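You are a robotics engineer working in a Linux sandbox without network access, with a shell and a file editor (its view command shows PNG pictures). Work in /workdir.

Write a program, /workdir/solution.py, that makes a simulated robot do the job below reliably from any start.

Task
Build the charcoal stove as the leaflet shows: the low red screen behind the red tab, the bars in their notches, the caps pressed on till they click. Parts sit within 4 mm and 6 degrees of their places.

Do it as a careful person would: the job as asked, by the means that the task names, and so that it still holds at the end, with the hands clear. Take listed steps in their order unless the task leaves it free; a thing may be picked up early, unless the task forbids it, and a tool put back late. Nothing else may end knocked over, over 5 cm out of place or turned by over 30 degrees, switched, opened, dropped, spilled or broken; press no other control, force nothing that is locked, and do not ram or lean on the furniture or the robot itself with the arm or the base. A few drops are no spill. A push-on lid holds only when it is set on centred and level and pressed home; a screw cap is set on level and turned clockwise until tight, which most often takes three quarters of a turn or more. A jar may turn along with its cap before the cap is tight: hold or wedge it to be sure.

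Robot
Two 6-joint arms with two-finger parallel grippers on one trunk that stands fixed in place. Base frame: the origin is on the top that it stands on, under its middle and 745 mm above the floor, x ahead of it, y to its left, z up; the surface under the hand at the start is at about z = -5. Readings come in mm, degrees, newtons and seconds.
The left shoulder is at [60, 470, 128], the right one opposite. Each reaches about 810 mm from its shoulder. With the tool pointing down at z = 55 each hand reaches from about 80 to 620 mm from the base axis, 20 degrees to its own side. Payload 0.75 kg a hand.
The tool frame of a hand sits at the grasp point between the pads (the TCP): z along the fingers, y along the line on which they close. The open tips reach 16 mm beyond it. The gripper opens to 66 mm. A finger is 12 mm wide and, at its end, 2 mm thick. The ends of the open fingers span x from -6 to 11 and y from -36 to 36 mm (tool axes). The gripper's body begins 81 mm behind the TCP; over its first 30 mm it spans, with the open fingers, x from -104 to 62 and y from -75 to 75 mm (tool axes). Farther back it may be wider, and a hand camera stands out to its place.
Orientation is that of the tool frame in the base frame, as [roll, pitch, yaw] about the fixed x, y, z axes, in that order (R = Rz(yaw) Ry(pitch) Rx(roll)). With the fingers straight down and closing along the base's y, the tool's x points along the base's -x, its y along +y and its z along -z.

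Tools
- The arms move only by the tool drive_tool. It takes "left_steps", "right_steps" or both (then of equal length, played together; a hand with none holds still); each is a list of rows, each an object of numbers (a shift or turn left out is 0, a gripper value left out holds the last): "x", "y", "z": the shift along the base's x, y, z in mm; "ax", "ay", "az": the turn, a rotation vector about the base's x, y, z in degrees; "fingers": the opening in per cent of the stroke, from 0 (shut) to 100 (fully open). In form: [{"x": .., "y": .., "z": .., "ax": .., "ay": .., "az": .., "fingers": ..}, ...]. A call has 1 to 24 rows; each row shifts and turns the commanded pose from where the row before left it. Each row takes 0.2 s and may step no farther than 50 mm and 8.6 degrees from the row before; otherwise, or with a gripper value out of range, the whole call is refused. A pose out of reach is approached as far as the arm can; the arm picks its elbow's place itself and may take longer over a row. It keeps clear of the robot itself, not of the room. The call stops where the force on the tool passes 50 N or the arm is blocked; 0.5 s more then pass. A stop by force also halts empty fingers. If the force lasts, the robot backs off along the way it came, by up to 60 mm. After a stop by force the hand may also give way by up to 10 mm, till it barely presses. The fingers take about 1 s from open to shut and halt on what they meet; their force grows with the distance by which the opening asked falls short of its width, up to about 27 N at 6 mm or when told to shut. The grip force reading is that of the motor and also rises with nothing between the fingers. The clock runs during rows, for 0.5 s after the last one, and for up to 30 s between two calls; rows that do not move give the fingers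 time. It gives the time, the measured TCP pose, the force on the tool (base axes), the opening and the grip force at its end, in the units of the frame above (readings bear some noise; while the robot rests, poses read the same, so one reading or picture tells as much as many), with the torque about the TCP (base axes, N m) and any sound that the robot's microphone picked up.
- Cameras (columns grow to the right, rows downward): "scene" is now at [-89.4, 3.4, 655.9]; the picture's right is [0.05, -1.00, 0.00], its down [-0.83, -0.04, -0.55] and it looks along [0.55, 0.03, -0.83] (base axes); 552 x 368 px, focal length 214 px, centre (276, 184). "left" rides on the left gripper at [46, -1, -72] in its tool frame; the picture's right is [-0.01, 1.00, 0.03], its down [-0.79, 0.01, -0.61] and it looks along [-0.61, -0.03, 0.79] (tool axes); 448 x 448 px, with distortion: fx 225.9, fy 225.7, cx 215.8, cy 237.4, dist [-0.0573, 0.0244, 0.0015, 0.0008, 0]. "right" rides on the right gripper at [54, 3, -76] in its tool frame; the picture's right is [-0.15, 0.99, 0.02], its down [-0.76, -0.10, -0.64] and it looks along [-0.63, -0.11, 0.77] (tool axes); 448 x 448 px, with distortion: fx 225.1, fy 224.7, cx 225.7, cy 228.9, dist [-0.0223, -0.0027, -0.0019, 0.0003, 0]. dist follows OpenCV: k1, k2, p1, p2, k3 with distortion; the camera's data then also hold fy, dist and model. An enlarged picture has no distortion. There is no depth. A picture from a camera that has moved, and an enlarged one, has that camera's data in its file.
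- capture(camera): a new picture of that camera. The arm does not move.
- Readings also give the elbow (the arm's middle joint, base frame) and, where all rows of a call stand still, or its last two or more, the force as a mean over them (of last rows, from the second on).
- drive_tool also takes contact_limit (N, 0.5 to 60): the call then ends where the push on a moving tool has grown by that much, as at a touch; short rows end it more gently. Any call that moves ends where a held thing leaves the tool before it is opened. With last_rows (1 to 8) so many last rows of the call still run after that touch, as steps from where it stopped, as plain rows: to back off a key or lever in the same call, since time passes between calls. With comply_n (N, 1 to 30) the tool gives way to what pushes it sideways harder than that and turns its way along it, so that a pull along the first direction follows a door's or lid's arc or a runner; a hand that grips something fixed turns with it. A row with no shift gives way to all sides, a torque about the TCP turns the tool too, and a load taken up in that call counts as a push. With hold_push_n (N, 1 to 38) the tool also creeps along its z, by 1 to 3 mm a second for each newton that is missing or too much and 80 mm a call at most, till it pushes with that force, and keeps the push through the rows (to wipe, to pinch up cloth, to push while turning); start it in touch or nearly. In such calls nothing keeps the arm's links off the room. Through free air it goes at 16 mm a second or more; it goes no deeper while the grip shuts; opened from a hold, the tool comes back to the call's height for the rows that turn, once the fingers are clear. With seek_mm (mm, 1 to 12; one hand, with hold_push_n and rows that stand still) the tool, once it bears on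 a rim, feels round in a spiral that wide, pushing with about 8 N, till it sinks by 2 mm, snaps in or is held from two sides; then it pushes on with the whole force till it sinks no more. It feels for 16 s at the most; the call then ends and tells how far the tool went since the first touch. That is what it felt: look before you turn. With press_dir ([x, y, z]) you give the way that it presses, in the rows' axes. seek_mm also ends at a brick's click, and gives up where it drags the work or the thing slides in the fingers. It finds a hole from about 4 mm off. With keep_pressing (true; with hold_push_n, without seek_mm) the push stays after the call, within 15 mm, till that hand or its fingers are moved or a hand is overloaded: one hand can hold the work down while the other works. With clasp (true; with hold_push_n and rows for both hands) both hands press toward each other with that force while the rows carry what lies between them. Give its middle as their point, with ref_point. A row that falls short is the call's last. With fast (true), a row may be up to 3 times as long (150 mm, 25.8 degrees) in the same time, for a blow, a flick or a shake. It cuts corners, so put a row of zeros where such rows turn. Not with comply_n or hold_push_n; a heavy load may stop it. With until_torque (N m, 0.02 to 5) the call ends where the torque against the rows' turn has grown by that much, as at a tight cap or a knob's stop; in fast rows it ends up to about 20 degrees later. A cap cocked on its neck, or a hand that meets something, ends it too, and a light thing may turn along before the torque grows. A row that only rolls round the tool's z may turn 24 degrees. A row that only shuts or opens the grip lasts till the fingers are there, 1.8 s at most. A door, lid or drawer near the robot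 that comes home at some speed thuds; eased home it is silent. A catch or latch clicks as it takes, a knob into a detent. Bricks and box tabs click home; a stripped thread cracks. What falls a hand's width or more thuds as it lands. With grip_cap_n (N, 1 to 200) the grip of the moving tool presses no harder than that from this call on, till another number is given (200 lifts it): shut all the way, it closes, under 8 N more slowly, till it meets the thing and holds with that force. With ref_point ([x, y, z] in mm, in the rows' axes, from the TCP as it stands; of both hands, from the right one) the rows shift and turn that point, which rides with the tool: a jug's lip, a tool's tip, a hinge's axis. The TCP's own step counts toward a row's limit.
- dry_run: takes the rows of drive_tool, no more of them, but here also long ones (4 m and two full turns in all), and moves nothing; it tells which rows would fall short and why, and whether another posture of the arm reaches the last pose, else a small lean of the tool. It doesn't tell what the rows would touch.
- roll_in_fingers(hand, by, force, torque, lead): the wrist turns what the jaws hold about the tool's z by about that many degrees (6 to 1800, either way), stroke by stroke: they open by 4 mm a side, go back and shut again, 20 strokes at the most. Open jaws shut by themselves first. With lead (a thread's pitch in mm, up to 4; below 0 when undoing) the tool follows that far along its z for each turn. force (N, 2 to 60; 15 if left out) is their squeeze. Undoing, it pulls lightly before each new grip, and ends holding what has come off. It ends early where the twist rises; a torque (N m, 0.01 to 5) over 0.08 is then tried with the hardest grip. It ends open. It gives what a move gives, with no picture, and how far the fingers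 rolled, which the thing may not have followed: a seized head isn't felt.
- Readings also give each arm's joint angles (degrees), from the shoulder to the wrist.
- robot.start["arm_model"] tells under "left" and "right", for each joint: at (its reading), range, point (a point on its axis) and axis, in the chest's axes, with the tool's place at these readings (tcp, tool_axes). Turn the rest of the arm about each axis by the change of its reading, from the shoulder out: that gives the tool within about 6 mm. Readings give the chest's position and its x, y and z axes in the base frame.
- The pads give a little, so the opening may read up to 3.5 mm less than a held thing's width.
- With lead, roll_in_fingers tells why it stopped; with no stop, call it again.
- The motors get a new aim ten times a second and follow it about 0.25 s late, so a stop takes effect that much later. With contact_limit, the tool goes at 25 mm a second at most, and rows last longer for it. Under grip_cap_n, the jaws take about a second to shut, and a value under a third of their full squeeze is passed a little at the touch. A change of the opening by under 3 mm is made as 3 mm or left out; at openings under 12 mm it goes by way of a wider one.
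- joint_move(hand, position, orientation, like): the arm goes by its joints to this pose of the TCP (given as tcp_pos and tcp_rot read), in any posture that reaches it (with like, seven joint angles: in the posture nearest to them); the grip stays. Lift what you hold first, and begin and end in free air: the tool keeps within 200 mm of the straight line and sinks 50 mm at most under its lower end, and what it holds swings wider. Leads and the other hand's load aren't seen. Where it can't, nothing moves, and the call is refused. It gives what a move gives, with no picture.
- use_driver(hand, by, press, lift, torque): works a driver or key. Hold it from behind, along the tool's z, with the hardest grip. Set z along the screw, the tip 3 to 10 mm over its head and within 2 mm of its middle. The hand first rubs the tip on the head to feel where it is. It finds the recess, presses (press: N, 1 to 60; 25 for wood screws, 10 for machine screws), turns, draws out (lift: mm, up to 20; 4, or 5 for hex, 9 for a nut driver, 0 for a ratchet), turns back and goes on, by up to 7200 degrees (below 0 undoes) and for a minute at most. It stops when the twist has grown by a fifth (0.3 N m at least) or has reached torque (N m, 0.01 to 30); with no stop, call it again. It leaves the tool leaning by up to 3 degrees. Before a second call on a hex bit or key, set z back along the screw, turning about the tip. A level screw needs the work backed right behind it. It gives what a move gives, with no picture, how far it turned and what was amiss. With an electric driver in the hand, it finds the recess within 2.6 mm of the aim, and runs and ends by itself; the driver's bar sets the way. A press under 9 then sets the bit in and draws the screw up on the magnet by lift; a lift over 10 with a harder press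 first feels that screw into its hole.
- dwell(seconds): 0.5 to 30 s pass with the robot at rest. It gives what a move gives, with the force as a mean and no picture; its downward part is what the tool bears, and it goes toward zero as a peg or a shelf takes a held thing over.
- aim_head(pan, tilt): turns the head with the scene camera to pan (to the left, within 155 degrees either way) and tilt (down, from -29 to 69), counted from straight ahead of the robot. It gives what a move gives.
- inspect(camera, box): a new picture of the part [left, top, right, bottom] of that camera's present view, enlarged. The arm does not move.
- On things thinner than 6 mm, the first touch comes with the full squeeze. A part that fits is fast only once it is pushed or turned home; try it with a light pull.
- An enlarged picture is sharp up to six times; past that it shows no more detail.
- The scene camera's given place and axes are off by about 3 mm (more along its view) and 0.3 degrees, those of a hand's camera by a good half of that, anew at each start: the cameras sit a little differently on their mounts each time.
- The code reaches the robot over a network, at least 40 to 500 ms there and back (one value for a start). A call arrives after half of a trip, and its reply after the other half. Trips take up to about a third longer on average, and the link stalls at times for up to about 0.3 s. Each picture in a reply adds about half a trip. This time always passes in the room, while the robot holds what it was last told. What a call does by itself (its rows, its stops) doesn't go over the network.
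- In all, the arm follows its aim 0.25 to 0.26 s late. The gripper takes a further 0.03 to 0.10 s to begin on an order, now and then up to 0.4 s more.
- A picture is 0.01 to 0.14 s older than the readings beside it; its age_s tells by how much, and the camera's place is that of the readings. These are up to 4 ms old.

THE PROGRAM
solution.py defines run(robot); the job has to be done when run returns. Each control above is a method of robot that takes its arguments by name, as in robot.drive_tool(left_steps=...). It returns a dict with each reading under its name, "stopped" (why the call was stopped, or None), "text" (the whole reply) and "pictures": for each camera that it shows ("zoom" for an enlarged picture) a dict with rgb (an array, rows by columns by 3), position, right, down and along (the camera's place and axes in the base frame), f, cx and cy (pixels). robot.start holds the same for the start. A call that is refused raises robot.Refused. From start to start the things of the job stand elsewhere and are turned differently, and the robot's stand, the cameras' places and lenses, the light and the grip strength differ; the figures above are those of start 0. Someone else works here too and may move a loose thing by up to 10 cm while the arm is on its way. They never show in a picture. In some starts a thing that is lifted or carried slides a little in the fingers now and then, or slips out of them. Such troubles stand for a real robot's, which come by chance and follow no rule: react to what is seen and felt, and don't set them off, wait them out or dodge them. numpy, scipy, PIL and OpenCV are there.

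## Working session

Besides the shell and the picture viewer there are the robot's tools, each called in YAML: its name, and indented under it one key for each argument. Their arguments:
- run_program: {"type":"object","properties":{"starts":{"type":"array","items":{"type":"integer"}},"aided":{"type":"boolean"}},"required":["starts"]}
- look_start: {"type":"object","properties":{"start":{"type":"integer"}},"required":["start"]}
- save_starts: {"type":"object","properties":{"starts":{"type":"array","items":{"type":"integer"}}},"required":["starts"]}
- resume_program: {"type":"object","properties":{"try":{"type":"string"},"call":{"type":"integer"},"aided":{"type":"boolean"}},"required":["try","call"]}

Start 0 reads:
time_s: 0.0
left_tcp_pos: [326.1, 133.4, 216.4]
left_tcp_rot: [179.3, -0.6, 179.8]
left_force: [0.9, -0.3, 0.4]
left_moment: [-0.02, -0.01, 0.0]
left_grip_width: 66.1
left_grasp_force: 0.1
left_joint angles: [51.7, 14.4, 0.0, 73.2, 0.0, 93.4, 51.4]
left_elbow: [141.9, 366.2, 404.0]
right_tcp_pos: [301.3, -183.4, 290.9]
right_tcp_rot: [-179.4, -0.5, -179.7]
right_force: [0.5, -0.8, -0.5]
right_moment: [0.01, -0.04, -0.02]
right_grip_width: 66.1
right_grasp_force: 0.2
right_joint angles: [49.9, 5.0, 0.0, 71.7, 0.0, 104.1, 49.6]
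right_elbow: [114.9, -405.1, 421.7]
chest position: [0.1, 0.1, 128.0]
chest axes: [[1.0, 0.0001, 0.0], [-0.0001, 1.0, 0.0], [0.0, 0.0, 1.0]]
head pan, tilt: [2.7, 56.4]
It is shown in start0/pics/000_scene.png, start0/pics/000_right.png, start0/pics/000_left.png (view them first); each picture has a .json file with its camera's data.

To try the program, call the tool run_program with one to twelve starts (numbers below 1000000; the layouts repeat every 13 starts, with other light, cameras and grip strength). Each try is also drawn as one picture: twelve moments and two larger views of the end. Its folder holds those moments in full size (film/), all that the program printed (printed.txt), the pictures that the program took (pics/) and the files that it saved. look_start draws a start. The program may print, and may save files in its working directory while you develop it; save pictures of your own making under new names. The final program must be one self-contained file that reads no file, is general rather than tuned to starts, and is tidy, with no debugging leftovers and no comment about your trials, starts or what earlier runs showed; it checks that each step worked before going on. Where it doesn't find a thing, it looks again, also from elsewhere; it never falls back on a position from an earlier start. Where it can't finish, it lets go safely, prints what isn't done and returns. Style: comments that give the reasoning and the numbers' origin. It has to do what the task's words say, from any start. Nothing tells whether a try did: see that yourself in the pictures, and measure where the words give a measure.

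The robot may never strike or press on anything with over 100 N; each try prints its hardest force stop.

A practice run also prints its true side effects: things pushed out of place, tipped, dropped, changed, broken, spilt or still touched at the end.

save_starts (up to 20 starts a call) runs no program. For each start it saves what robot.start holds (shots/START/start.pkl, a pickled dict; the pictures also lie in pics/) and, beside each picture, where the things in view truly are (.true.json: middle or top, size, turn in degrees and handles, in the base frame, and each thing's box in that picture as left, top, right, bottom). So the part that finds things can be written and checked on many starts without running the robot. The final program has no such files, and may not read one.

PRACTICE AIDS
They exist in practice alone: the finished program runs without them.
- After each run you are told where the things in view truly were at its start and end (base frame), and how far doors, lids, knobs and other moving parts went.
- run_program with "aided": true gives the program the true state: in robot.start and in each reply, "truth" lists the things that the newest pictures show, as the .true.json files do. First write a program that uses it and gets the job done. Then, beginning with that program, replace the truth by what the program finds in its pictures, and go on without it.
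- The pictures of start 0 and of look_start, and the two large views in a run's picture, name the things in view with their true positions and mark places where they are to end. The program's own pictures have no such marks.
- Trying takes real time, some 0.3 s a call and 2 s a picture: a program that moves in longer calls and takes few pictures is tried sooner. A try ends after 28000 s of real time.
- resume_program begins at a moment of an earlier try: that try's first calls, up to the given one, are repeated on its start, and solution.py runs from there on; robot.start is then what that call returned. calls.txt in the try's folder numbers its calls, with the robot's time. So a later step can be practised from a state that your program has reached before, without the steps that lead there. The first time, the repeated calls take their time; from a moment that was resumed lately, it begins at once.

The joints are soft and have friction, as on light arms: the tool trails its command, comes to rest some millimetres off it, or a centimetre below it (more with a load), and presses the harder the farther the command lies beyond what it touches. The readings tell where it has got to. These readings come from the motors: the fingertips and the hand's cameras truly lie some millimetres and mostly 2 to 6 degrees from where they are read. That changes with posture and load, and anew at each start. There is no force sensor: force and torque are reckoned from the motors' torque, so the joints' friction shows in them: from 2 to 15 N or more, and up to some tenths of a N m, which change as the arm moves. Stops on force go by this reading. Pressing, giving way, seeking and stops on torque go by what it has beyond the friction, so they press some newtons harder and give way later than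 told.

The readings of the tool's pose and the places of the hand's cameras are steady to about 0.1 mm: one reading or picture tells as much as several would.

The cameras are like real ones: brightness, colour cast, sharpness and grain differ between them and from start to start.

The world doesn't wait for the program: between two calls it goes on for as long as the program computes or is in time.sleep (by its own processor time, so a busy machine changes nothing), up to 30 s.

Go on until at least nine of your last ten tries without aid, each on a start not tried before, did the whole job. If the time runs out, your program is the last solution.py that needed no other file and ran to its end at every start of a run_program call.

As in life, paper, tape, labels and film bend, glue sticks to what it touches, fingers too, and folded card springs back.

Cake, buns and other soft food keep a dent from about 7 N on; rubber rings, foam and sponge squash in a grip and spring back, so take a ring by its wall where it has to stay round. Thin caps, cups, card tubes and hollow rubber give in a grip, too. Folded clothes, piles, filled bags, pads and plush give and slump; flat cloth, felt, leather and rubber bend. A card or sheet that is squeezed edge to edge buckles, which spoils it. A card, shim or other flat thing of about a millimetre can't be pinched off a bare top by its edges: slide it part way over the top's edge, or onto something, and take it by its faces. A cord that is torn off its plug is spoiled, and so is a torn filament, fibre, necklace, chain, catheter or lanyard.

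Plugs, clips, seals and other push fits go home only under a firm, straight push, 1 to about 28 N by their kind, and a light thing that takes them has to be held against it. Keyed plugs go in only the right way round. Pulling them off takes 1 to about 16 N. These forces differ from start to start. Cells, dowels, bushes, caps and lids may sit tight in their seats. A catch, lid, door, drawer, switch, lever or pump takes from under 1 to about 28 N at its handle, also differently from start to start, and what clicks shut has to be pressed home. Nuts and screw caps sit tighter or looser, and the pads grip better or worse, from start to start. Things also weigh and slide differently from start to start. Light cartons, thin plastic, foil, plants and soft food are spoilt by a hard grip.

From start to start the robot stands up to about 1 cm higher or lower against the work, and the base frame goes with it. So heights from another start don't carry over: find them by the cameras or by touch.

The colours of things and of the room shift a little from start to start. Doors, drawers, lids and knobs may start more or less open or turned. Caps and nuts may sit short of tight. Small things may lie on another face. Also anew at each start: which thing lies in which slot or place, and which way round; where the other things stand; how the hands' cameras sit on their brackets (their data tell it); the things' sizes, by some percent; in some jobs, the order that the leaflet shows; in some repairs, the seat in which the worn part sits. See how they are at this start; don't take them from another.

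```bash
cd /workdir; ls -laR . | head -60; cat start0/pics/*.json
```

```text
.:
total 16
drwxr-xr-x  4 agent agent 4096 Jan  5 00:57 .
drwxr-xr-x 22 root  root  4096 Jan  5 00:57 ..
drwxr-xr-x  2 agent agent 4096 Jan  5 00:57 pics
drwxr-xr-x  3 agent agent 4096 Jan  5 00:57 start0

./pics:
total 8
drwxr-xr-x 2 agent agent 4096 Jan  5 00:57 .
drwxr-xr-x 4 agent agent 4096 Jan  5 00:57 ..

./start0:
total 12
drwxr-xr-x 3 agent agent 4096 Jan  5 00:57 .
drwxr-xr-x 4 agent agent 4096 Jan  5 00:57 ..
drwxr-xr-x 2 agent agent 4096 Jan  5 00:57 pics

./start0/pics:
total 908
drwxr-xr-x 2 agent agent   4096 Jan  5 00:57 .
drwxr-xr-x 3 agent agent   4096 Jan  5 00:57 ..
-rw-r--r-- 1 agent agent    273 Jan  1  1970 000_left.json
-rw-r--r-- 1 agent agent 282261 Jan  1  1970 000_left.png
-rw-r--r-- 1 agent agent    277 Jan  1  1970 000_right.json
-rw-r--r-- 1 agent agent 313304 Jan  1  1970 000_right.png
-rw-r--r-- 1 agent agent    193 Jan  1  1970 000_scene.json
-rw-r--r-- 1 agent agent 309112 Jan  1  1970 000_scene.png
{"position": [281.0, 130.6, 289.8], "right": [0.0106, 0.9998, -0.0187], "down": [0.798, 0.0029, 0.6027], "along": [0.6027, -0.0213, -0.7978], "f": 225.9, "cx": 215.8, "cy": 237.4, "fy": 225.7, "dist": [-0.0573, 0.0244, 0.0015, 0.0008, 0], "model": "radial", "age_s": 0.038}{"position": [248.3, -179.9, 367.5], "right": [0.1424, 0.9893, -0.0318], "down": [0.7656, -0.0897, 0.6371], "along": [0.6275, -0.115, -0.7701], "f": 225.1, "cx": 225.7, "cy": 228.9, "fy": 224.7, "dist": [-0.0223, -0.0027, -0.0019, 0.0003, 0], "model": "radial", "age_s": 0.036}{"position": [-89.4, 3.4, 655.9], "right": [0.0474, -0.9989, 0.0], "down": [-0.8317, -0.0395, -0.5538], "along": [0.5532, 0.0263, -0.8326], "f": 214.4, "cx": 276.0, "cy": 184.0, "age_s": 0.038}
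```

View /workdir/start0/pics/000_scene.png

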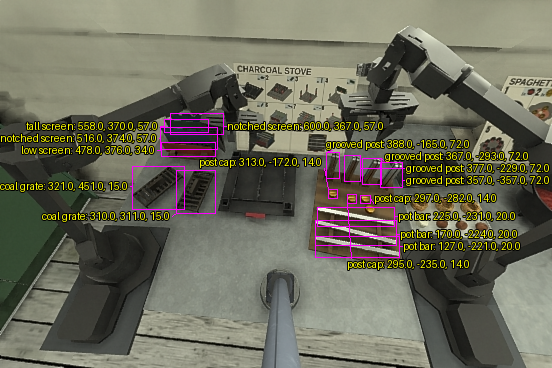

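View /workdir/start0/pics/000_right.png

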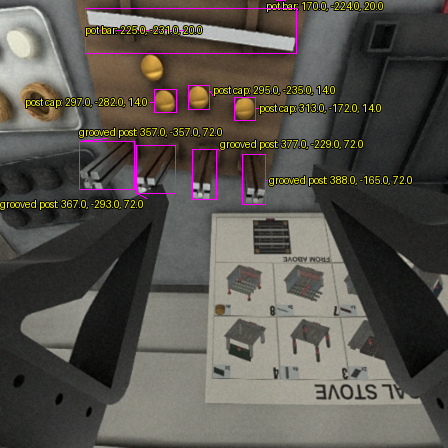

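View /workdir/start0/pics/000_left.png

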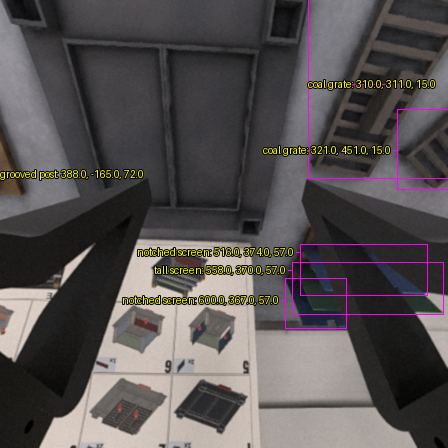

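save_starts:
  starts: [0,1,2,3,4,5,6,7,8,9,10,11,12]

```text
shots/0: start.pkl, pics/000_scene.true.json, pics/000_right.true.json, pics/000_left.true.json
shots/1: start.pkl, pics/000_scene.true.json, pics/000_right.true.json, pics/000_left.true.json
shots/2: start.pkl, pics/000_scene.true.json, pics/000_right.true.json, pics/000_left.true.json
shots/3: start.pkl, pics/000_scene.true.json, pics/000_right.true.json, pics/000_left.true.json
shots/4: start.pkl, pics/000_scene.true.json, pics/000_right.true.json, pics/000_left.true.json
shots/5: start.pkl, pics/000_scene.true.json, pics/000_right.true.json, pics/000_left.true.json
shots/6: start.pkl, pics/000_scene.true.json, pics/000_right.true.json, pics/000_left.true.json
shots/7: start.pkl, pics/000_scene.true.json, pics/000_right.true.json, pics/000_left.true.json
shots/8: start.pkl, pics/000_scene.true.json, pics/000_right.true.json, pics/000_left.true.json
shots/9: start.pkl, pics/000_scene.true.json, pics/000_right.true.json, pics/000_left.true.json
shots/10: start.pkl, pics/000_scene.true.json, pics/000_right.true.json, pics/000_left.true.json
shots/11: start.pkl, pics/000_scene.true.json, pics/000_right.true.json, pics/000_left.true.json
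shots/12: start.pkl, pics/000_scene.true.json, pics/000_right.true.json, pics/000_left.true.json
```

```bash
cd /workdir; ls -R shots/0; cat shots/0/pics/*scene*.true.json; python3 -c "
import pickle
d=pickle.load(open('shots/0/start.pkl','rb'))
for k,v in d.items():
    if k!='pictures': print(k,':',v)
"; nproc; free -g; python3 -c "import cv2,scipy,numpy,sys;print(cv2.__version__,scipy.__version__,numpy.__version__,sys.version)"; pip list 2>/dev/null
```

```text
shots/0:
pics
start.pkl

shots/0/pics:
000_left.json
000_left.png
000_left.true.json
000_right.json
000_right.png
000_right.true.json
000_scene.json
000_scene.png
000_scene.true.json
{"time_s": 0.0, "things": [{"name": "coal grate", "centre": [310.0, 311.0, 15.0], "size": [78.0, 162.0, 40.0], "yaw": 82.0, "tilt": 0, "foot_top_z": [-5.0, 35.0], "box": [176, 170, 215, 213]}, {"name": "coal grate", "centre": [321.0, 451.0, 15.0], "size": [78.0, 162.0, 40.0], "yaw": 56.0, "tilt": 0, "foot_top_z": [-5.0, 35.0], "box": [132, 166, 184, 209]}, {"name": "low screen", "centre": [478.0, 376.0, 34.0], "size": [199.0, 2.0, 52.0], "yaw": 86.0, "tilt": 0, "foot_top_z": [8.0, 60.0], "box": [161, 142, 215, 156]}, {"name": "notched screen", "centre": [516.0, 374.0, 57.0], "size": [199.0, 2.0, 99.0], "yaw": -94.0, "tilt": 3, "foot_top_z": [8.0, 107.0], "box": [160, 127, 217, 149]}, {"name": "notched screen", "centre": [600.0, 367.0, 57.0], "size": [199.0, 2.0, 99.0], "yaw": -94.0, "tilt": 3, "foot_top_z": [8.0, 107.0], "box": [170, 113, 223, 134]}, {"name": "tall screen", "centre": [558.0, 370.0, 57.0], "size": [199.0, 2.0, 99.0], "yaw": -94.0, "tilt": 3, "foot_top_z": [8.0, 107.0], "box": [164, 119, 208, 132]}, {"name": "grooved post", "centre": [388.0, -165.0, 72.0], "size": [21.0, 21.0, 134.0], "yaw": 81.0, "tilt": 0, "foot_top_z":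 [6.0, 139.0], "box": [326, 152, 339, 178]}, {"name": "grooved post", "centre": [377.0, -229.0, 72.0], "size": [21.0, 21.0, 134.0], "yaw": 81.0, "tilt": 0, "foot_top_z": [6.0, 139.0], "box": [344, 155, 360, 181]}, {"name": "grooved post", "centre": [367.0, -293.0, 72.0], "size": [21.0, 21.0, 134.0], "yaw": 81.0, "tilt": 0, "foot_top_z": [6.0, 139.0], "box": [362, 158, 381, 184]}, {"name": "grooved post", "centre": [357.0, -357.0, 72.0], "size": [21.0, 21.0, 134.0], "yaw": -6.0, "tilt": 0, "foot_top_z": [6.0, 139.0], "box": [380, 162, 402, 187]}, {"name": "pot bar", "centre": [127.0, -221.0, 20.0], "size": [240.0, 13.0, 13.0], "yaw": 81.0, "tilt": 0, "foot_top_z": [14.0, 26.0], "box": [315, 236, 399, 257]}, {"name": "pot bar", "centre": [170.0, -224.0, 20.0], "size": [240.0, 13.0, 13.0], "yaw": 76.0, "tilt": 0, "foot_top_z": [14.0, 26.0], "box": [315, 220, 396, 245]}, {"name": "pot bar", "centre": [225.0, -231.0, 20.0], "size": [240.0, 13.0, 13.0], "yaw": 80.0, "tilt": 0, "foot_top_z": [14.0, 26.0], "box": [317, 207, 394, 226]}, {"name": "post cap", "centre": [313.0, -172.0, 14.0], "size": [27.0, 27.0, 17.0], "yaw": -133.0, "tilt": 0, "foot_top_z": [6.0, 22.0], "box": [328, 189, 337, 198]}, {"name": "post cap", "centre": [295.0, -235.0, 14.0], "size": [27.0, 27.0, 17.0], "yaw": -114.0, "tilt": 0, "foot_top_z": [6.0, 22.0], "box": [347, 194, 356, 203]}, {"name": "post cap", "centre": [297.0, -282.0, 14.0], "size": [27.0, 27.0, 17.0], "yaw": 138.0, "tilt": 0, "foot_top_z": [6.0, 22.0], "box": [360, 195, 370, 203]}]}stopped : None
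text : time_s: 0.0
left_tcp_pos: [326.1, 133.4, 216.4]
left_tcp_rot: [179.3, -0.6, 179.8]
left_force: [0.9, -0.3, 0.4]
left_moment: [-0.02, -0.01, 0.0]
left_grip_width: 66.1
left_grasp_force: 0.1
left_joint angles: [51.7, 14.4, 0.0, 73.2, 0.0, 93.4, 51.4]
left_elbow: [141.9, 366.2, 404.0]
right_tcp_pos: [301.3, -183.4, 290.9]
right_tcp_rot: [-179.4, -0.5, -179.7]
right_force: [0.5, -0.8, -0.5]
right_moment: [0.01, -0.04, -0.02]
right_grip_width: 66.1
right_grasp_force: 0.2
right_joint angles: [49.9, 5.0, 0.0, 71.7, 0.0, 104.1, 49.6]
right_elbow: [114.9, -405.1, 421.7]
chest position: [0.1, 0.1, 128.0]
chest axes: [[1.0, 0.0001, 0.0], [-0.0001, 1.0, 0.0], [0.0, 0.0, 1.0]]
head pan, tilt: [2.7, 56.4]
time_s : 0.0
left_tcp_pos : [326.1, 133.4, 216.4]
left_tcp_rot : [179.3, -0.6, 179.8]
left_force : [0.9, -0.3, 0.4]
left_moment : [-0.02, -0.01, 0.0]
left_grip_width : 66.1
left_grasp_force : 0.1
left_joint angles : [51.7, 14.4, 0.0, 73.2, 0.0, 93.4, 51.4]
left_elbow : [141.9, 366.2, 404.0]
right_tcp_pos : [301.3, -183.4, 290.9]
right_tcp_rot : [-179.4, -0.5, -179.7]
right_force : [0.5, -0.8, -0.5]
right_moment : [0.01, -0.04, -0.02]
right_grip_width : 66.1
right_grasp_force : 0.2
right_joint angles : [49.9, 5.0, 0.0, 71.7, 0.0, 104.1, 49.6]
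right_elbow : [114.9, -405.1, 421.7]
chest position : [0.1, 0.1, 128.0]
chest axes : [[1.0, 0.0001, 0.0], [-0.0001, 1.0, 0.0], [0.0, 0.0, 1.0]]
head pan, tilt : [2.7, 56.4]
arm_model : {'left': {'at': [51.67, 14.42, 0.0, 73.19, 0.03, 93.35, 51.37], 'range': [[-175.0, 175.0], [-104.0, 70.0], [0.0, 0.0], [2.0, 178.0], [-175.0, 175.0], [-105.0, 126.0], [-175.0, 175.0]], 'point': [[60.0, 470.0, -48.0], [60.0, 470.0, 0.0], [60.0, 470.0, 0.0], [142.1, 366.2, 275.8], [266.0, 209.4, 284.1], [328.0, 131.0, 288.3], [326.9, 132.4, 183.5]], 'axis': [[0.0, 0.0, -1.0], [0.7844, 0.6202, 0.0], [0.0, 0.0, 0.0], [0.7844, 0.6202, 0.0], [-0.6197, 0.7837, -0.0416], [0.7844, 0.6202, -0.0005], [0.0109, -0.0129, 0.9999]], 'slides': [False, False, False, False, False, False, False], 'tcp': [325.9, 133.6, 88.5], 'tool_axes': [[-0.9999, 0.0044, 0.0101], [0.0045, 0.9999, 0.0129], [-0.0101, 0.0129, -0.9999]]}, 'right': {'at': [49.91, 4.99, 0.0, 71.7, 0.0, 104.1, 49.6], 'range': [[-175.0, 175.0], [-104.0, 70.0], [0.0, 0.0], [2.0, 178.0], [-175.0, 175.0], [-105.0, 126.0], [-175.0, 175.0]], 'point': [[60.0, -470.0, -48.0], [60.0, -470.0, 0.0], [60.0, -470.0, 0.0], [115.0, -404.6, 293.7], [240.4, -255.7, 339.7], [303.0, -181.3, 362.8], [302.1, -182.4, 258.0]], 'axis': [[0.0, 0.0, 1.0], [-0.7651, 0.644, 0.0], [0.0, 0.0, 0.0], [-0.7651, 0.644, 0.0], [0.6267, 0.7445, 0.2302], [-0.765, 0.644, -0.0001], [-0.0089, -0.0107, -0.9999]], 'slides': [False, False, False, False, False, False, False], 'tcp': [301.3, -183.4, 163.0], 'tool_axes': [[-1.0, -0.0047, 0.0081], [-0.0048, 0.9999, -0.0106], [-0.0081, -0.0107, -0.9999]]}}
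2
               total        used        free      shared  buff/cache   available
Mem:               3           0           3           0           0           3
Swap:              0           0           0
4.12.0 1.16.1 2.3.5 3.13.15 (main, Aug  5 2026, 12:25:43) [GCC 15.3.0]
```

```bash
cd /workdir; python3 -c "
from PIL import Image
ims=[Image.open(f'shots/{i}/pics/000_scene.png') for i in range(13)]
W=Image.new('RGB',(552*3,368*3))
for i,im in enumerate(ims[:9]): W.paste(im,(552*(i%3),368*(i//3)))
W.save('m1.png')
W=Image.new('RGB',(552*2,368*2))
for i,im in enumerate(ims[9:]): W.paste(im,(552*(i%2),368*(i//2)))
W.save('m2.png')
"
python3 - <<'E'
import json,pickle
for i in range(13):
    print('---',i)
    d=pickle.load(open(f'/workdir/shots/{i}/start.pkl','rb'))
    print(d['left_tcp_pos'],d['left_tcp_rot'],d['right_tcp_pos'],d['right_tcp_rot'],d['head pan, tilt'],d['pictures']['scene']['position'], d['pictures']['scene']['f'])
    seen=set()
    for c in ['scene','left','right']:
        for t in json.load(open(f'/workdir/shots/{i}/pics/000_{c}.true.json'))['things']:
            k=(t['name'],tuple(t['centre']))
            if k in seen: continue
            seen.add(k)
            print({a:b for a,b in t.items() if a!='box'}.values())
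E
```

```text
--- 0
[326.1, 133.4, 216.4] [179.3, -0.6, 179.8] [301.3, -183.4, 290.9] [-179.4, -0.5, -179.7] [2.7, 56.4] [-89.4   3.4 655.9] 214.4
dict_values(['coal grate', [310.0, 311.0, 15.0], [78.0, 162.0, 40.0], 82.0, 0, [-5.0, 35.0]])
dict_values(['coal grate', [321.0, 451.0, 15.0], [78.0, 162.0, 40.0], 56.0, 0, [-5.0, 35.0]])
dict_values(['low screen', [478.0, 376.0, 34.0], [199.0, 2.0, 52.0], 86.0, 0, [8.0, 60.0]])
dict_values(['notched screen', [516.0, 374.0, 57.0], [199.0, 2.0, 99.0], -94.0, 3, [8.0, 107.0]])
dict_values(['notched screen', [600.0, 367.0, 57.0], [199.0, 2.0, 99.0], -94.0, 3, [8.0, 107.0]])
dict_values(['tall screen', [558.0, 370.0, 57.0], [199.0, 2.0, 99.0], -94.0, 3, [8.0, 107.0]])
dict_values(['grooved post', [388.0, -165.0, 72.0], [21.0, 21.0, 134.0], 81.0, 0, [6.0, 139.0]])
dict_values(['grooved post', [377.0, -229.0, 72.0], [21.0, 21.0, 134.0], 81.0, 0, [6.0, 139.0]])
dict_values(['grooved post', [367.0, -293.0, 72.0], [21.0, 21.0, 134.0], 81.0, 0, [6.0, 139.0]])
dict_values(['grooved post', [357.0, -357.0, 72.0], [21.0, 21.0, 134.0], -6.0, 0, [6.0, 139.0]])
dict_values(['pot bar', [127.0, -221.0, 20.0], [240.0, 13.0, 13.0], 81.0, 0, [14.0, 26.0]])
dict_values(['pot bar', [170.0, -224.0, 20.0], [240.0, 13.0, 13.0], 76.0, 0, [14.0, 26.0]])
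dict_values(['pot bar', [225.0, -231.0, 20.0], [240.0, 13.0, 13.0], 80.0, 0, [14.0, 26.0]])
dict_values(['post cap', [313.0, -172.0, 14.0], [27.0, 27.0, 17.0], -133.0, 0, [6.0, 22.0]])
dict_values(['post cap', [295.0, -235.0, 14.0], [27.0, 27.0, 17.0], -114.0, 0, [6.0, 22.0]])
dict_values(['post cap', [297.0, -282.0, 14.0], [27.0, 27.0, 17.0], 138.0, 0, [6.0, 22.0]])
--- 1
[375.1, 181.1, 214.5] [179.4, -0.8, 179.8] [314.7, -157.8, 215.1] [-179.4, -0.6, -179.7] [17.5, 60.9] [-97.5  19.7 650.5] 211.6
dict_values(['coal grate', [151.0, 332.0, 13.0], [76.0, 157.0, 39.0], 96.0, 0, [-6.0, 32.0]])
dict_values(['coal grate', [280.0, 465.0, 13.0], [76.0, 157.0, 39.0], -96.0, 0, [-6.0, 32.0]])
dict_values(['low screen', [433.0, 465.0, 31.0], [193.0, 2.0, 51.0], 73.0, 0, [6.0, 57.0]])
dict_values(['notched screen', [547.0, 431.0, 54.0], [193.0, 2.0, 96.0], -107.0, 3, [6.0, 102.0]])
dict_values(['notched screen', [508.0, 442.0, 54.0], [193.0, 2.0, 96.0], -107.0, 3, [6.0, 102.0]])
dict_values(['tall screen', [469.0, 454.0, 54.0], [193.0, 2.0, 96.0], -107.0, 3, [6.0, 102.0]])
dict_values(['grooved post', [377.0, -118.0, 69.0], [20.0, 20.0, 130.0], 86.0, 0, [4.0, 134.0]])
dict_values(['grooved post', [373.0, -181.0, 69.0], [20.0, 20.0, 130.0], 85.0, 0, [4.0, 134.0]])
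dict_values(['grooved post', [369.0, -244.0, 69.0], [20.0, 20.0, 130.0], 86.0, 0, [4.0, 134.0]])
dict_values(['grooved post', [365.0, -307.0, 69.0], [20.0, 20.0, 130.0], 86.0, 0, [4.0, 134.0]])
dict_values(['pot bar', [130.0, -197.0, 18.0], [233.0, 12.0, 12.0], 86.0, 0, [12.0, 24.0]])
dict_values(['pot bar', [176.0, -200.0, 18.0], [233.0, 12.0, 12.0], 96.0, 0, [12.0, 24.0]])
dict_values(['pot bar', [235.0, -197.0, 18.0], [233.0, 12.0, 12.0], 90.0, 0, [12.0, 24.0]])
dict_values(['post cap', [268.0, -139.0, 12.0], [26.0, 26.0, 16.0], 48.0, 0, [4.0, 20.0]])
dict_values(['post cap', [299.0, -194.0, 12.0], [26.0, 26.0, 16.0], 38.0, 0, [4.0, 20.0]])
dict_values(['post cap', [277.0, -243.0, 12.0], [26.0, 26.0, 16.0], 47.0, 0, [4.0, 20.0]])
--- 2
[404.4, 342.1, 255.2] [179.6, -0.8, 179.9] [289.0, 3.7, 215.7] [-179.1, -0.5, -179.8] [21.7, 58.0] [-96.   25.4 654. ] 205.7
dict_values(['coal grate', [275.0, 460.0, 15.0], [79.0, 164.0, 40.0], 91.0, 0, [-5.0, 35.0]])
dict_values(['coal grate', [221.0, 632.0, 15.0], [79.0, 164.0, 40.0], -77.0, 0, [-5.0, 35.0]])
dict_values(['low screen', [427.0, 553.0, 34.0], [202.0, 2.0, 53.0], 112.0, 0, [8.0, 61.0]])
dict_values(['notched screen', [464.0, 567.0, 58.0], [202.0, 2.0, 100.0], -68.0, 3, [8.0, 108.0]])
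dict_values(['notched screen', [503.0, 583.0, 58.0], [202.0, 2.0, 100.0], -68.0, 3, [8.0, 108.0]])
dict_values(['tall screen', [542.0, 599.0, 58.0], [202.0, 2.0, 100.0], -68.0, 3, [8.0, 108.0]])
dict_values(['grooved post', [505.0, 47.0, 73.0], [21.0, 21.0, 135.0], 178.0, 0, [6.0, 141.0]])
dict_values(['grooved post', [505.0, -19.0, 73.0], [21.0, 21.0, 135.0], -84.0, 0, [6.0, 141.0]])
dict_values(['grooved post', [505.0, -84.0, 73.0], [21.0, 21.0, 135.0], 90.0, 0, [6.0, 141.0]])
dict_values(['grooved post', [506.0, -150.0, 73.0], [21.0, 21.0, 135.0], 90.0, 0, [6.0, 141.0]])
dict_values(['pot bar', [253.0, -36.0, 20.0], [243.0, 13.0, 13.0], 90.0, 0, [14.0, 27.0]])
dict_values(['pot bar', [296.0, -42.0, 20.0], [243.0, 13.0, 13.0], 99.0, 0, [14.0, 27.0]])
dict_values(['pot bar', [364.0, -27.0, 20.0], [243.0, 13.0, 13.0], 96.0, 0, [14.0, 27.0]])
dict_values(['post cap', [435.0, 34.0, 14.0], [27.0, 27.0, 17.0], -47.0, 0, [6.0, 23.0]])
dict_values(['post cap', [440.0, -31.0, 14.0], [27.0, 27.0, 17.0], 167.0, 0, [6.0, 23.0]])
dict_values(['post cap', [409.0, -87.0, 14.0], [27.0, 27.0, 17.0], 130.0, 0, [6.0, 23.0]])
--- 3
[372.7, 186.3, 215.1] [179.3, -0.7, 179.8] [324.7, -136.6, 215.0] [-179.2, -0.6, -179.7] [14.0, 48.7] [-84.1  18.9 665.9] 286.4
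dict_values(['coal grate', [278.0, 310.0, 14.0], [77.0, 159.0, 39.0], 100.0, 0, [-6.0, 33.0]])
dict_values(['coal grate', [253.0, 511.0, 14.0], [77.0, 159.0, 39.0], -13.0, 0, [-6.0, 33.0]])
dict_values(['low screen', [447.0, 458.0, 32.0], [195.0, 2.0, 51.0], 90.0, 0, [7.0, 58.0]])
dict_values(['notched screen', [567.0, 457.0, 55.0], [195.0, 2.0, 97.0], -90.0, 3, [6.0, 104.0]])
dict_values(['notched screen', [485.0, 458.0, 55.0], [195.0, 2.0, 97.0], -90.0, 3, [6.0, 104.0]])
dict_values(['tall screen', [526.0, 457.0, 55.0], [195.0, 2.0, 97.0], -90.0, 3, [6.0, 104.0]])
dict_values(['grooved post', [482.0, -81.0, 70.0], [21.0, 21.0, 131.0], -173.0, 0, [4.0, 136.0]])
dict_values(['grooved post', [488.0, -144.0, 70.0], [21.0, 21.0, 131.0], -85.0, 0, [4.0, 136.0]])
dict_values(['grooved post', [494.0, -207.0, 70.0], [21.0, 21.0, 131.0], 0.0, 0, [4.0, 136.0]])
dict_values(['grooved post', [500.0, -270.0, 70.0], [21.0, 21.0, 131.0], 96.0, 0, [4.0, 136.0]])
dict_values(['pot bar', [248.0, -173.0, 19.0], [236.0, 12.0, 12.0], 102.0, 0, [13.0, 25.0]])
dict_values(['pot bar', [299.0, -205.0, 19.0], [236.0, 12.0, 12.0], 103.0, 0, [13.0, 25.0]])
dict_values(['pot bar', [346.0, -180.0, 19.0], [236.0, 12.0, 12.0], 92.0, 0, [13.0, 25.0]])
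dict_values(['post cap', [413.0, -76.0, 13.0], [27.0, 27.0, 16.0], -43.0, 0, [4.0, 21.0]])
dict_values(['post cap', [414.0, -143.0, 13.0], [27.0, 27.0, 16.0], -141.0, 0, [4.0, 21.0]])
dict_values(['post cap', [417.0, -230.0, 13.0], [27.0, 27.0, 16.0], -54.0, 0, [4.0, 21.0]])
--- 4
[334.9, 248.9, 222.3] [179.6, -0.6, 179.8] [288.9, -5.1, 219.9] [-179.1, -0.6, -179.8] [16.5, 56.8] [-92.7  19.9 655.4] 228.9
dict_values(['coal grate', [360.0, 498.0, 20.0], [80.0, 165.0, 41.0], -177.0, 0, [0.0, 40.0]])
dict_values(['coal grate', [231.0, 622.0, 20.0], [80.0, 165.0, 41.0], 100.0, 0, [0.0, 40.0]])
dict_values(['low screen', [474.0, 578.0, 39.0], [203.0, 2.0, 53.0], 71.0, 0, [12.0, 66.0]])
dict_values(['notched screen', [511.0, 565.0, 63.0], [203.0, 2.0, 101.0], -109.0, 3, [12.0, 114.0]])
dict_values(['notched screen', [592.0, 538.0, 63.0], [203.0, 2.0, 101.0], -109.0, 3, [12.0, 114.0]])
dict_values(['tall screen', [552.0, 552.0, 63.0], [203.0, 2.0, 101.0], -109.0, 3, [12.0, 114.0]])
dict_values(['grooved post', [461.0, 28.0, 78.0], [21.0, 21.0, 137.0], 86.0, 0, [10.0, 147.0]])
dict_values(['grooved post', [457.0, -38.0, 78.0], [21.0, 21.0, 137.0], -179.0, 0, [10.0, 147.0]])
dict_values(['grooved post', [453.0, -104.0, 78.0], [21.0, 21.0, 137.0], 86.0, 0, [10.0, 147.0]])
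dict_values(['grooved post', [449.0, -170.0, 78.0], [21.0, 21.0, 137.0], 86.0, 0, [10.0, 147.0]])
dict_values(['pot bar', [201.0, -55.0, 25.0], [245.0, 13.0, 13.0], 86.0, 0, [19.0, 32.0]])
dict_values(['pot bar', [251.0, -44.0, 25.0], [245.0, 13.0, 13.0], -91.0, 0, [19.0, 32.0]])
dict_values(['pot bar', [289.0, -75.0, 25.0], [245.0, 13.0, 13.0], 89.0, 0, [19.0, 32.0]])
dict_values(['post cap', [387.0, 9.0, 19.0], [28.0, 28.0, 17.0], 31.0, 0, [10.0, 27.0]])
dict_values(['post cap', [352.0, -43.0, 19.0], [28.0, 28.0, 17.0], -141.0, 0, [10.0, 27.0]])
dict_values(['post cap', [361.0, -118.0, 19.0], [28.0, 28.0, 17.0], 79.0, 0, [10.0, 27.0]])
--- 5
[334.6, 110.3, 219.5] [179.3, -0.5, 179.7] [329.1, -126.8, 219.9] [-179.5, -0.6, -179.7] [8.4, 59.2] [-93.2   9.9 652.5] 212.7
dict_values(['coal grate', [67.0, 190.0, 18.0], [75.0, 155.0, 38.0], -96.0, 0, [-1.0, 37.0]])
dict_values(['coal grate', [179.0, 331.0, 18.0], [75.0, 155.0, 38.0], 90.0, 0, [-1.0, 37.0]])
dict_values(['low screen', [457.0, 431.0, 36.0], [190.0, 2.0, 50.0], 89.0, 0, [11.0, 61.0]])
dict_values(['notched screen', [494.0, 430.0, 58.0], [190.0, 2.0, 95.0], -91.0, 3, [11.0, 106.0]])
dict_values(['notched screen', [534.0, 429.0, 58.0], [190.0, 2.0, 95.0], -91.0, 3, [11.0, 106.0]])
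dict_values(['tall screen', [574.0, 428.0, 58.0], [190.0, 2.0, 95.0], -91.0, 3, [11.0, 106.0]])
dict_values(['grooved post', [511.0, -82.0, 73.0], [20.0, 20.0, 128.0], 102.0, 0, [9.0, 137.0]])
dict_values(['grooved post', [524.0, -142.0, 73.0], [20.0, 20.0, 128.0], 102.0, 0, [9.0, 137.0]])
dict_values(['grooved post', [536.0, -203.0, 73.0], [20.0, 20.0, 128.0], 102.0, 0, [9.0, 137.0]])
dict_values(['grooved post', [549.0, -264.0, 73.0], [20.0, 20.0, 128.0], 102.0, 0, [9.0, 137.0]])
dict_values(['pot bar', [300.0, -196.0, 23.0], [230.0, 12.0, 12.0], 106.0, 0, [17.0, 29.0]])
dict_values(['pot bar', [340.0, -196.0, 23.0], [230.0, 12.0, 12.0], 101.0, 0, [17.0, 29.0]])
dict_values(['pot bar', [390.0, -208.0, 23.0], [230.0, 12.0, 12.0], 97.0, 0, [17.0, 29.0]])
dict_values(['post cap', [434.0, -103.0, 17.0], [26.0, 26.0, 16.0], 70.0, 0, [9.0, 25.0]])
dict_values(['post cap', [425.0, -140.0, 17.0], [26.0, 26.0, 16.0], 102.0, 0, [9.0, 25.0]])
dict_values(['post cap', [442.0, -229.0, 17.0], [26.0, 26.0, 16.0], 63.0, 0, [9.0, 25.0]])
--- 6
[306.9, 174.7, 241.3] [179.3, -0.6, 179.9] [275.1, -83.4, 273.8] [-179.3, -0.5, -179.7] [20.2, 56.7] [-94.   24.3 655.5] 228.0
dict_values(['coal grate', [320.0, 417.0, 12.0], [77.0, 159.0, 39.0], -101.0, 0, [-8.0, 31.0]])
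dict_values(['coal grate', [333.0, 572.0, 12.0], [77.0, 159.0, 39.0], 100.0, 0, [-8.0, 31.0]])
dict_values(['low screen', [511.0, 494.0, 30.0], [195.0, 2.0, 51.0], 79.0, 0, [4.0, 56.0]])
dict_values(['notched screen', [549.0, 487.0, 53.0], [195.0, 2.0, 97.0], -101.0, 3, [4.0, 102.0]])
dict_values(['notched screen', [629.0, 471.0, 53.0], [195.0, 2.0, 97.0], -101.0, 3, [4.0, 102.0]])
dict_values(['tall screen', [589.0, 479.0, 53.0], [195.0, 2.0, 97.0], -101.0, 3, [4.0, 102.0]])
dict_values(['grooved post', [423.0, -47.0, 68.0], [21.0, 21.0, 131.0], 82.0, 0, [2.0, 134.0]])
dict_values(['grooved post', [414.0, -110.0, 68.0], [21.0, 21.0, 131.0], 82.0, 0, [2.0, 134.0]])
dict_values(['grooved post', [405.0, -173.0, 68.0], [21.0, 21.0, 131.0], 82.0, 0, [2.0, 134.0]])
dict_values(['grooved post', [396.0, -236.0, 68.0], [21.0, 21.0, 131.0], 82.0, 0, [2.0, 134.0]])
dict_values(['pot bar', [168.0, -106.0, 17.0], [236.0, 12.0, 12.0], -98.0, 0, [10.0, 23.0]])
dict_values(['pot bar', [219.0, -93.0, 17.0], [236.0, 12.0, 12.0], 79.0, 0, [10.0, 23.0]])
dict_values(['pot bar', [266.0, -104.0, 17.0], [236.0, 12.0, 12.0], 84.0, 0, [10.0, 23.0]])
dict_values(['post cap', [348.0, -47.0, 10.0], [27.0, 27.0, 16.0], -56.0, 0, [2.0, 19.0]])
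dict_values(['post cap', [350.0, -96.0, 10.0], [27.0, 27.0, 16.0], 152.0, 0, [2.0, 19.0]])
dict_values(['post cap', [333.0, -138.0, 10.0], [27.0, 27.0, 16.0], 153.0, 0, [2.0, 19.0]])
--- 7
[335.1, 108.2, 211.7] [179.3, -0.5, 179.7] [306.4, -175.2, 287.8] [-179.2, -0.6, -179.7] [13.0, 61.0] [-96.2  14.7 650.4] 273.0
dict_values(['coal grate', [13.0, 282.0, 10.0], [77.0, 159.0, 39.0], -101.0, 0, [-9.0, 30.0]])
dict_values(['coal grate', [229.0, 321.0, 10.0], [77.0, 159.0, 39.0], -5.0, 0, [-9.0, 30.0]])
dict_values(['low screen', [332.0, 487.0, 29.0], [195.0, 2.0, 51.0], 72.0, 0, [3.0, 54.0]])
dict_values(['notched screen', [368.0, 475.0, 52.0], [195.0, 2.0, 97.0], -108.0, 3, [3.0, 100.0]])
dict_values(['notched screen', [446.0, 449.0, 52.0], [195.0, 2.0, 97.0], -108.0, 3, [3.0, 100.0]])
dict_values(['tall screen', [407.0, 462.0, 52.0], [195.0, 2.0, 97.0], -108.0, 3, [3.0, 100.0]])
dict_values(['grooved post', [431.0, -114.0, 66.0], [20.0, 20.0, 131.0], 5.0, 0, [1.0, 132.0]])
dict_values(['grooved post', [442.0, -176.0, 66.0], [20.0, 20.0, 131.0], 100.0, 0, [1.0, 132.0]])
dict_values(['grooved post', [453.0, -239.0, 66.0], [20.0, 20.0, 131.0], 105.0, 0, [1.0, 132.0]])
dict_values(['grooved post', [465.0, -301.0, 66.0], [20.0, 20.0, 131.0], 100.0, 0, [1.0, 132.0]])
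dict_values(['pot bar', [208.0, -251.0, 15.0], [235.0, 12.0, 12.0], 100.0, 0, [9.0, 21.0]])
dict_values(['pot bar', [257.0, -254.0, 15.0], [235.0, 12.0, 12.0], 100.0, 0, [9.0, 21.0]])
dict_values(['pot bar', [299.0, -235.0, 15.0], [235.0, 12.0, 12.0], 100.0, 0, [9.0, 21.0]])
dict_values(['post cap', [363.0, -141.0, 9.0], [27.0, 27.0, 16.0], 93.0, 0, [1.0, 17.0]])
dict_values(['post cap', [349.0, -196.0, 9.0], [27.0, 27.0, 16.0], -152.0, 0, [1.0, 17.0]])
dict_values(['post cap', [353.0, -286.0, 9.0], [27.0, 27.0, 16.0], -80.0, 0, [1.0, 17.0]])
--- 8
[335.3, 107.7, 240.1] [179.1, -0.6, 179.7] [360.7, -208.6, 220.3] [-179.5, -0.6, -179.7] [2.5, 56.9] [-90.    3.  655.2] 227.4
dict_values(['coal grate', [310.0, 285.0, 18.0], [78.0, 161.0, 39.0], -86.0, 0, [-2.0, 38.0]])
dict_values(['coal grate', [279.0, 465.0, 18.0], [78.0, 161.0, 39.0], -21.0, 0, [-2.0, 38.0]])
dict_values(['low screen', [463.0, 395.0, 37.0], [197.0, 2.0, 52.0], 107.0, 0, [11.0, 63.0]])
dict_values(['notched screen', [500.0, 406.0, 60.0], [197.0, 2.0, 98.0], -73.0, 3, [11.0, 109.0]])
dict_values(['notched screen', [579.0, 430.0, 60.0], [197.0, 2.0, 98.0], -73.0, 3, [11.0, 109.0]])
dict_values(['tall screen', [539.0, 418.0, 60.0], [197.0, 2.0, 98.0], -73.0, 3, [11.0, 109.0]])
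dict_values(['grooved post', [442.0, -118.0, 75.0], [21.0, 21.0, 133.0], 92.0, 0, [9.0, 141.0]])
dict_values(['grooved post', [444.0, -182.0, 75.0], [21.0, 21.0, 133.0], 92.0, 0, [9.0, 141.0]])
dict_values(['grooved post', [446.0, -246.0, 75.0], [21.0, 21.0, 133.0], 176.0, 0, [9.0, 141.0]])
dict_values(['grooved post', [447.0, -310.0, 75.0], [21.0, 21.0, 133.0], 96.0, 0, [9.0, 141.0]])
dict_values(['pot bar', [194.0, -244.0, 23.0], [238.0, 12.0, 12.0], 96.0, 0, [17.0, 29.0]])
dict_values(['pot bar', [240.0, -230.0, 23.0], [238.0, 12.0, 12.0], 97.0, 0, [17.0, 29.0]])
dict_values(['pot bar', [287.0, -234.0, 23.0], [238.0, 12.0, 12.0], 97.0, 0, [17.0, 29.0]])
dict_values(['post cap', [381.0, -121.0, 17.0], [27.0, 27.0, 17.0], 145.0, 0, [9.0, 25.0]])
dict_values(['post cap', [357.0, -160.0, 17.0], [27.0, 27.0, 17.0], 103.0, 0, [9.0, 25.0]])
dict_values(['post cap', [359.0, -223.0, 17.0], [27.0, 27.0, 17.0], 19.0, 0, [9.0, 25.0]])
--- 9
[338.3, 98.0, 240.7] [179.2, -0.4, 179.7] [275.1, -222.4, 329.9] [-179.3, -0.5, -179.9] [5.8, 53.9] [-87.1   7.3 659. ] 272.5
dict_values(['coal grate', [336.0, 225.0, 11.0], [77.0, 159.0, 39.0], -99.0, 0, [-8.0, 31.0]])
dict_values(['coal grate', [317.0, 418.0, 11.0], [77.0, 159.0, 39.0], 5.0, 0, [-8.0, 31.0]])
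dict_values(['low screen', [468.0, 354.0, 29.0], [195.0, 2.0, 51.0], 78.0, 0, [4.0, 55.0]])
dict_values(['notched screen', [506.0, 347.0, 52.0], [195.0, 2.0, 97.0], -102.0, 3, [4.0, 101.0]])
dict_values(['notched screen', [586.0, 330.0, 52.0], [195.0, 2.0, 97.0], -102.0, 3, [4.0, 101.0]])
dict_values(['tall screen', [546.0, 338.0, 52.0], [195.0, 2.0, 97.0], -102.0, 3, [4.0, 101.0]])
dict_values(['grooved post', [462.0, -197.0, 67.0], [20.0, 20.0, 131.0], 86.0, 0, [2.0, 133.0]])
dict_values(['grooved post', [458.0, -261.0, 67.0], [20.0, 20.0, 131.0], 2.0, 0, [2.0, 133.0]])
dict_values(['grooved post', [455.0, -324.0, 67.0], [20.0, 20.0, 131.0], 90.0, 0, [2.0, 133.0]])
dict_values(['grooved post', [451.0, -387.0, 67.0], [20.0, 20.0, 131.0], 87.0, 0, [2.0, 133.0]])
dict_values(['pot bar', [224.0, -281.0, 16.0], [235.0, 12.0, 12.0], 88.0, 0, [10.0, 22.0]])
dict_values(['pot bar', [275.0, -280.0, 16.0], [235.0, 12.0, 12.0], 95.0, 0, [10.0, 22.0]])
dict_values(['pot bar', [311.0, -292.0, 16.0], [235.0, 12.0, 12.0], 99.0, 0, [10.0, 22.0]])
dict_values(['post cap', [381.0, -198.0, 10.0], [27.0, 27.0, 16.0], 176.0, 0, [2.0, 18.0]])
dict_values(['post cap', [394.0, -249.0, 10.0], [27.0, 27.0, 16.0], -134.0, 0, [2.0, 18.0]])
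dict_values(['post cap', [370.0, -313.0, 10.0], [27.0, 27.0, 16.0], 174.0, 0, [2.0, 18.0]])
--- 10
[304.6, 179.6, 286.7] [179.3, -0.5, 179.8] [346.7, -63.4, 218.6] [-179.4, -0.6, -179.8] [16.4, 50.8] [-86.9  21.5 663. ] 282.9
dict_values(['coal grate', [252.0, 383.0, 18.0], [72.0, 148.0, 36.0], -116.0, 0, [0.0, 36.0]])
dict_values(['coal grate', [268.0, 533.0, 18.0], [72.0, 148.0, 36.0], 165.0, 0, [0.0, 36.0]])
dict_values(['low screen', [442.0, 507.0, 35.0], [182.0, 2.0, 48.0], -101.0, 0, [11.0, 59.0]])
dict_values(['notched screen', [553.0, 495.0, 56.0], [182.0, 2.0, 91.0], -101.0, 3, [11.0, 102.0]])
dict_values(['notched screen', [515.0, 502.0, 56.0], [182.0, 2.0, 91.0], -101.0, 3, [11.0, 102.0]])
dict_values(['tall screen', [478.0, 509.0, 56.0], [182.0, 2.0, 91.0], -101.0, 3, [11.0, 102.0]])
dict_values(['grooved post', [470.0, -46.0, 70.0], [19.0, 19.0, 123.0], 93.0, 0, [9.0, 132.0]])
dict_values(['grooved post', [473.0, -105.0, 70.0], [19.0, 19.0, 123.0], -87.0, 0, [9.0, 132.0]])
dict_values(['grooved post', [476.0, -164.0, 70.0], [19.0, 19.0, 123.0], 93.0, 0, [9.0, 132.0]])
dict_values(['grooved post', [480.0, -223.0, 70.0], [19.0, 19.0, 123.0], 93.0, 0, [9.0, 132.0]])
dict_values(['pot bar', [253.0, -156.0, 22.0], [220.0, 11.0, 11.0], 93.0, 0, [17.0, 28.0]])
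dict_values(['pot bar', [290.0, -145.0, 22.0], [220.0, 11.0, 11.0], 93.0, 0, [17.0, 28.0]])
dict_values(['pot bar', [337.0, -156.0, 22.0], [220.0, 11.0, 11.0], 100.0, 0, [17.0, 28.0]])
dict_values(['post cap', [426.0, -66.0, 17.0], [25.0, 25.0, 15.0], -54.0, 0, [9.0, 24.0]])
dict_values(['post cap', [386.0, -116.0, 17.0], [25.0, 25.0, 15.0], -148.0, 0, [9.0, 24.0]])
dict_values(['post cap', [395.0, -185.0, 17.0], [25.0, 25.0, 15.0], 138.0, 0, [9.0, 24.0]])
--- 11
[331.1, 118.8, 215.1] [179.3, -0.6, 179.5] [320.3, -147.4, 266.0] [-179.3, -0.6, -179.8] [12.0, 50.5] [-85.1  16.  663.5] 212.3
dict_values(['coal grate', [108.0, 200.0, 13.0], [78.0, 160.0, 39.0], 1.0, 0, [-6.0, 33.0]])
dict_values(['coal grate', [280.0, 338.0, 13.0], [78.0, 160.0, 39.0], 111.0, 0, [-6.0, 33.0]])
dict_values(['low screen', [472.0, 376.0, 32.0], [197.0, 2.0, 52.0], 101.0, 0, [6.0, 58.0]])
dict_values(['notched screen', [510.0, 384.0, 55.0], [197.0, 2.0, 98.0], -79.0, 3, [6.0, 104.0]])
dict_values(['notched screen', [550.0, 392.0, 55.0], [197.0, 2.0, 98.0], -79.0, 3, [6.0, 104.0]])
dict_values(['tall screen', [591.0, 400.0, 55.0], [197.0, 2.0, 98.0], -79.0, 3, [6.0, 104.0]])
dict_values(['grooved post', [448.0, -118.0, 70.0], [21.0, 21.0, 132.0], 98.0, 0, [4.0, 137.0]])
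dict_values(['grooved post', [456.0, -182.0, 70.0], [21.0, 21.0, 132.0], 9.0, 0, [4.0, 137.0]])
dict_values(['grooved post', [465.0, -245.0, 70.0], [21.0, 21.0, 132.0], -175.0, 0, [4.0, 137.0]])
dict_values(['grooved post', [474.0, -309.0, 70.0], [21.0, 21.0, 132.0], 98.0, 0, [4.0, 137.0]])
dict_values(['pot bar', [231.0, -238.0, 19.0], [238.0, 12.0, 12.0], 100.0, 0, [12.0, 25.0]])
dict_values(['pot bar', [260.0, -227.0, 19.0], [238.0, 12.0, 12.0], 99.0, 0, [12.0, 25.0]])
dict_values(['pot bar', [318.0, -237.0, 19.0], [238.0, 12.0, 12.0], 112.0, 0, [12.0, 25.0]])
dict_values(['post cap', [378.0, -119.0, 12.0], [27.0, 27.0, 17.0], -128.0, 0, [4.0, 21.0]])
dict_values(['post cap', [360.0, -211.0, 12.0], [27.0, 27.0, 17.0], 26.0, 0, [4.0, 21.0]])
dict_values(['post cap', [376.0, -255.0, 12.0], [27.0, 27.0, 17.0], -51.0, 0, [4.0, 21.0]])
--- 12
[328.2, 128.1, 219.1] [179.3, -0.5, 179.7] [328.8, -126.1, 254.6] [-179.2, -0.6, -179.8] [18.7, 59.7] [-96.5  21.5 651.9] 254.7
dict_values(['coal grate', [258.0, 300.0, 17.0], [70.0, 146.0, 36.0], 73.0, 0, [-1.0, 35.0]])
dict_values(['coal grate', [266.0, 456.0, 17.0], [70.0, 146.0, 36.0], -152.0, 0, [-1.0, 35.0]])
dict_values(['low screen', [431.0, 461.0, 34.0], [179.0, 2.0, 47.0], -97.0, 0, [10.0, 57.0]])
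dict_values(['notched screen', [466.0, 457.0, 55.0], [179.0, 2.0, 89.0], -97.0, 3, [10.0, 100.0]])
dict_values(['notched screen', [503.0, 452.0, 55.0], [179.0, 2.0, 89.0], -97.0, 3, [10.0, 100.0]])
dict_values(['tall screen', [540.0, 447.0, 55.0], [179.0, 2.0, 89.0], -97.0, 3, [10.0, 100.0]])
dict_values(['grooved post', [436.0, -95.0, 69.0], [19.0, 19.0, 120.0], -93.0, 0, [9.0, 129.0]])
dict_values(['grooved post', [433.0, -153.0, 69.0], [19.0, 19.0, 120.0], 87.0, 0, [9.0, 129.0]])
dict_values(['grooved post', [429.0, -211.0, 69.0], [19.0, 19.0, 120.0], 87.0, 0, [9.0, 129.0]])
dict_values(['grooved post', [426.0, -269.0, 69.0], [19.0, 19.0, 120.0], 91.0, 0, [9.0, 129.0]])
dict_values(['pot bar', [208.0, -170.0, 22.0], [216.0, 11.0, 11.0], 87.0, 0, [16.0, 27.0]])
dict_values(['pot bar', [256.0, -176.0, 22.0], [216.0, 11.0, 11.0], 80.0, 0, [16.0, 27.0]])
dict_values(['pot bar', [299.0, -160.0, 22.0], [216.0, 11.0, 11.0], -95.0, 0, [16.0, 27.0]])
dict_values(['post cap', [363.0, -91.0, 16.0], [24.0, 24.0, 15.0], 59.0, 0, [9.0, 24.0]])
dict_values(['post cap', [377.0, -132.0, 16.0], [24.0, 24.0, 15.0], -106.0, 0, [9.0, 24.0]])
dict_values(['post cap', [356.0, -193.0, 16.0], [24.0, 24.0, 15.0], -47.0, 0, [9.0, 24.0]])
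```

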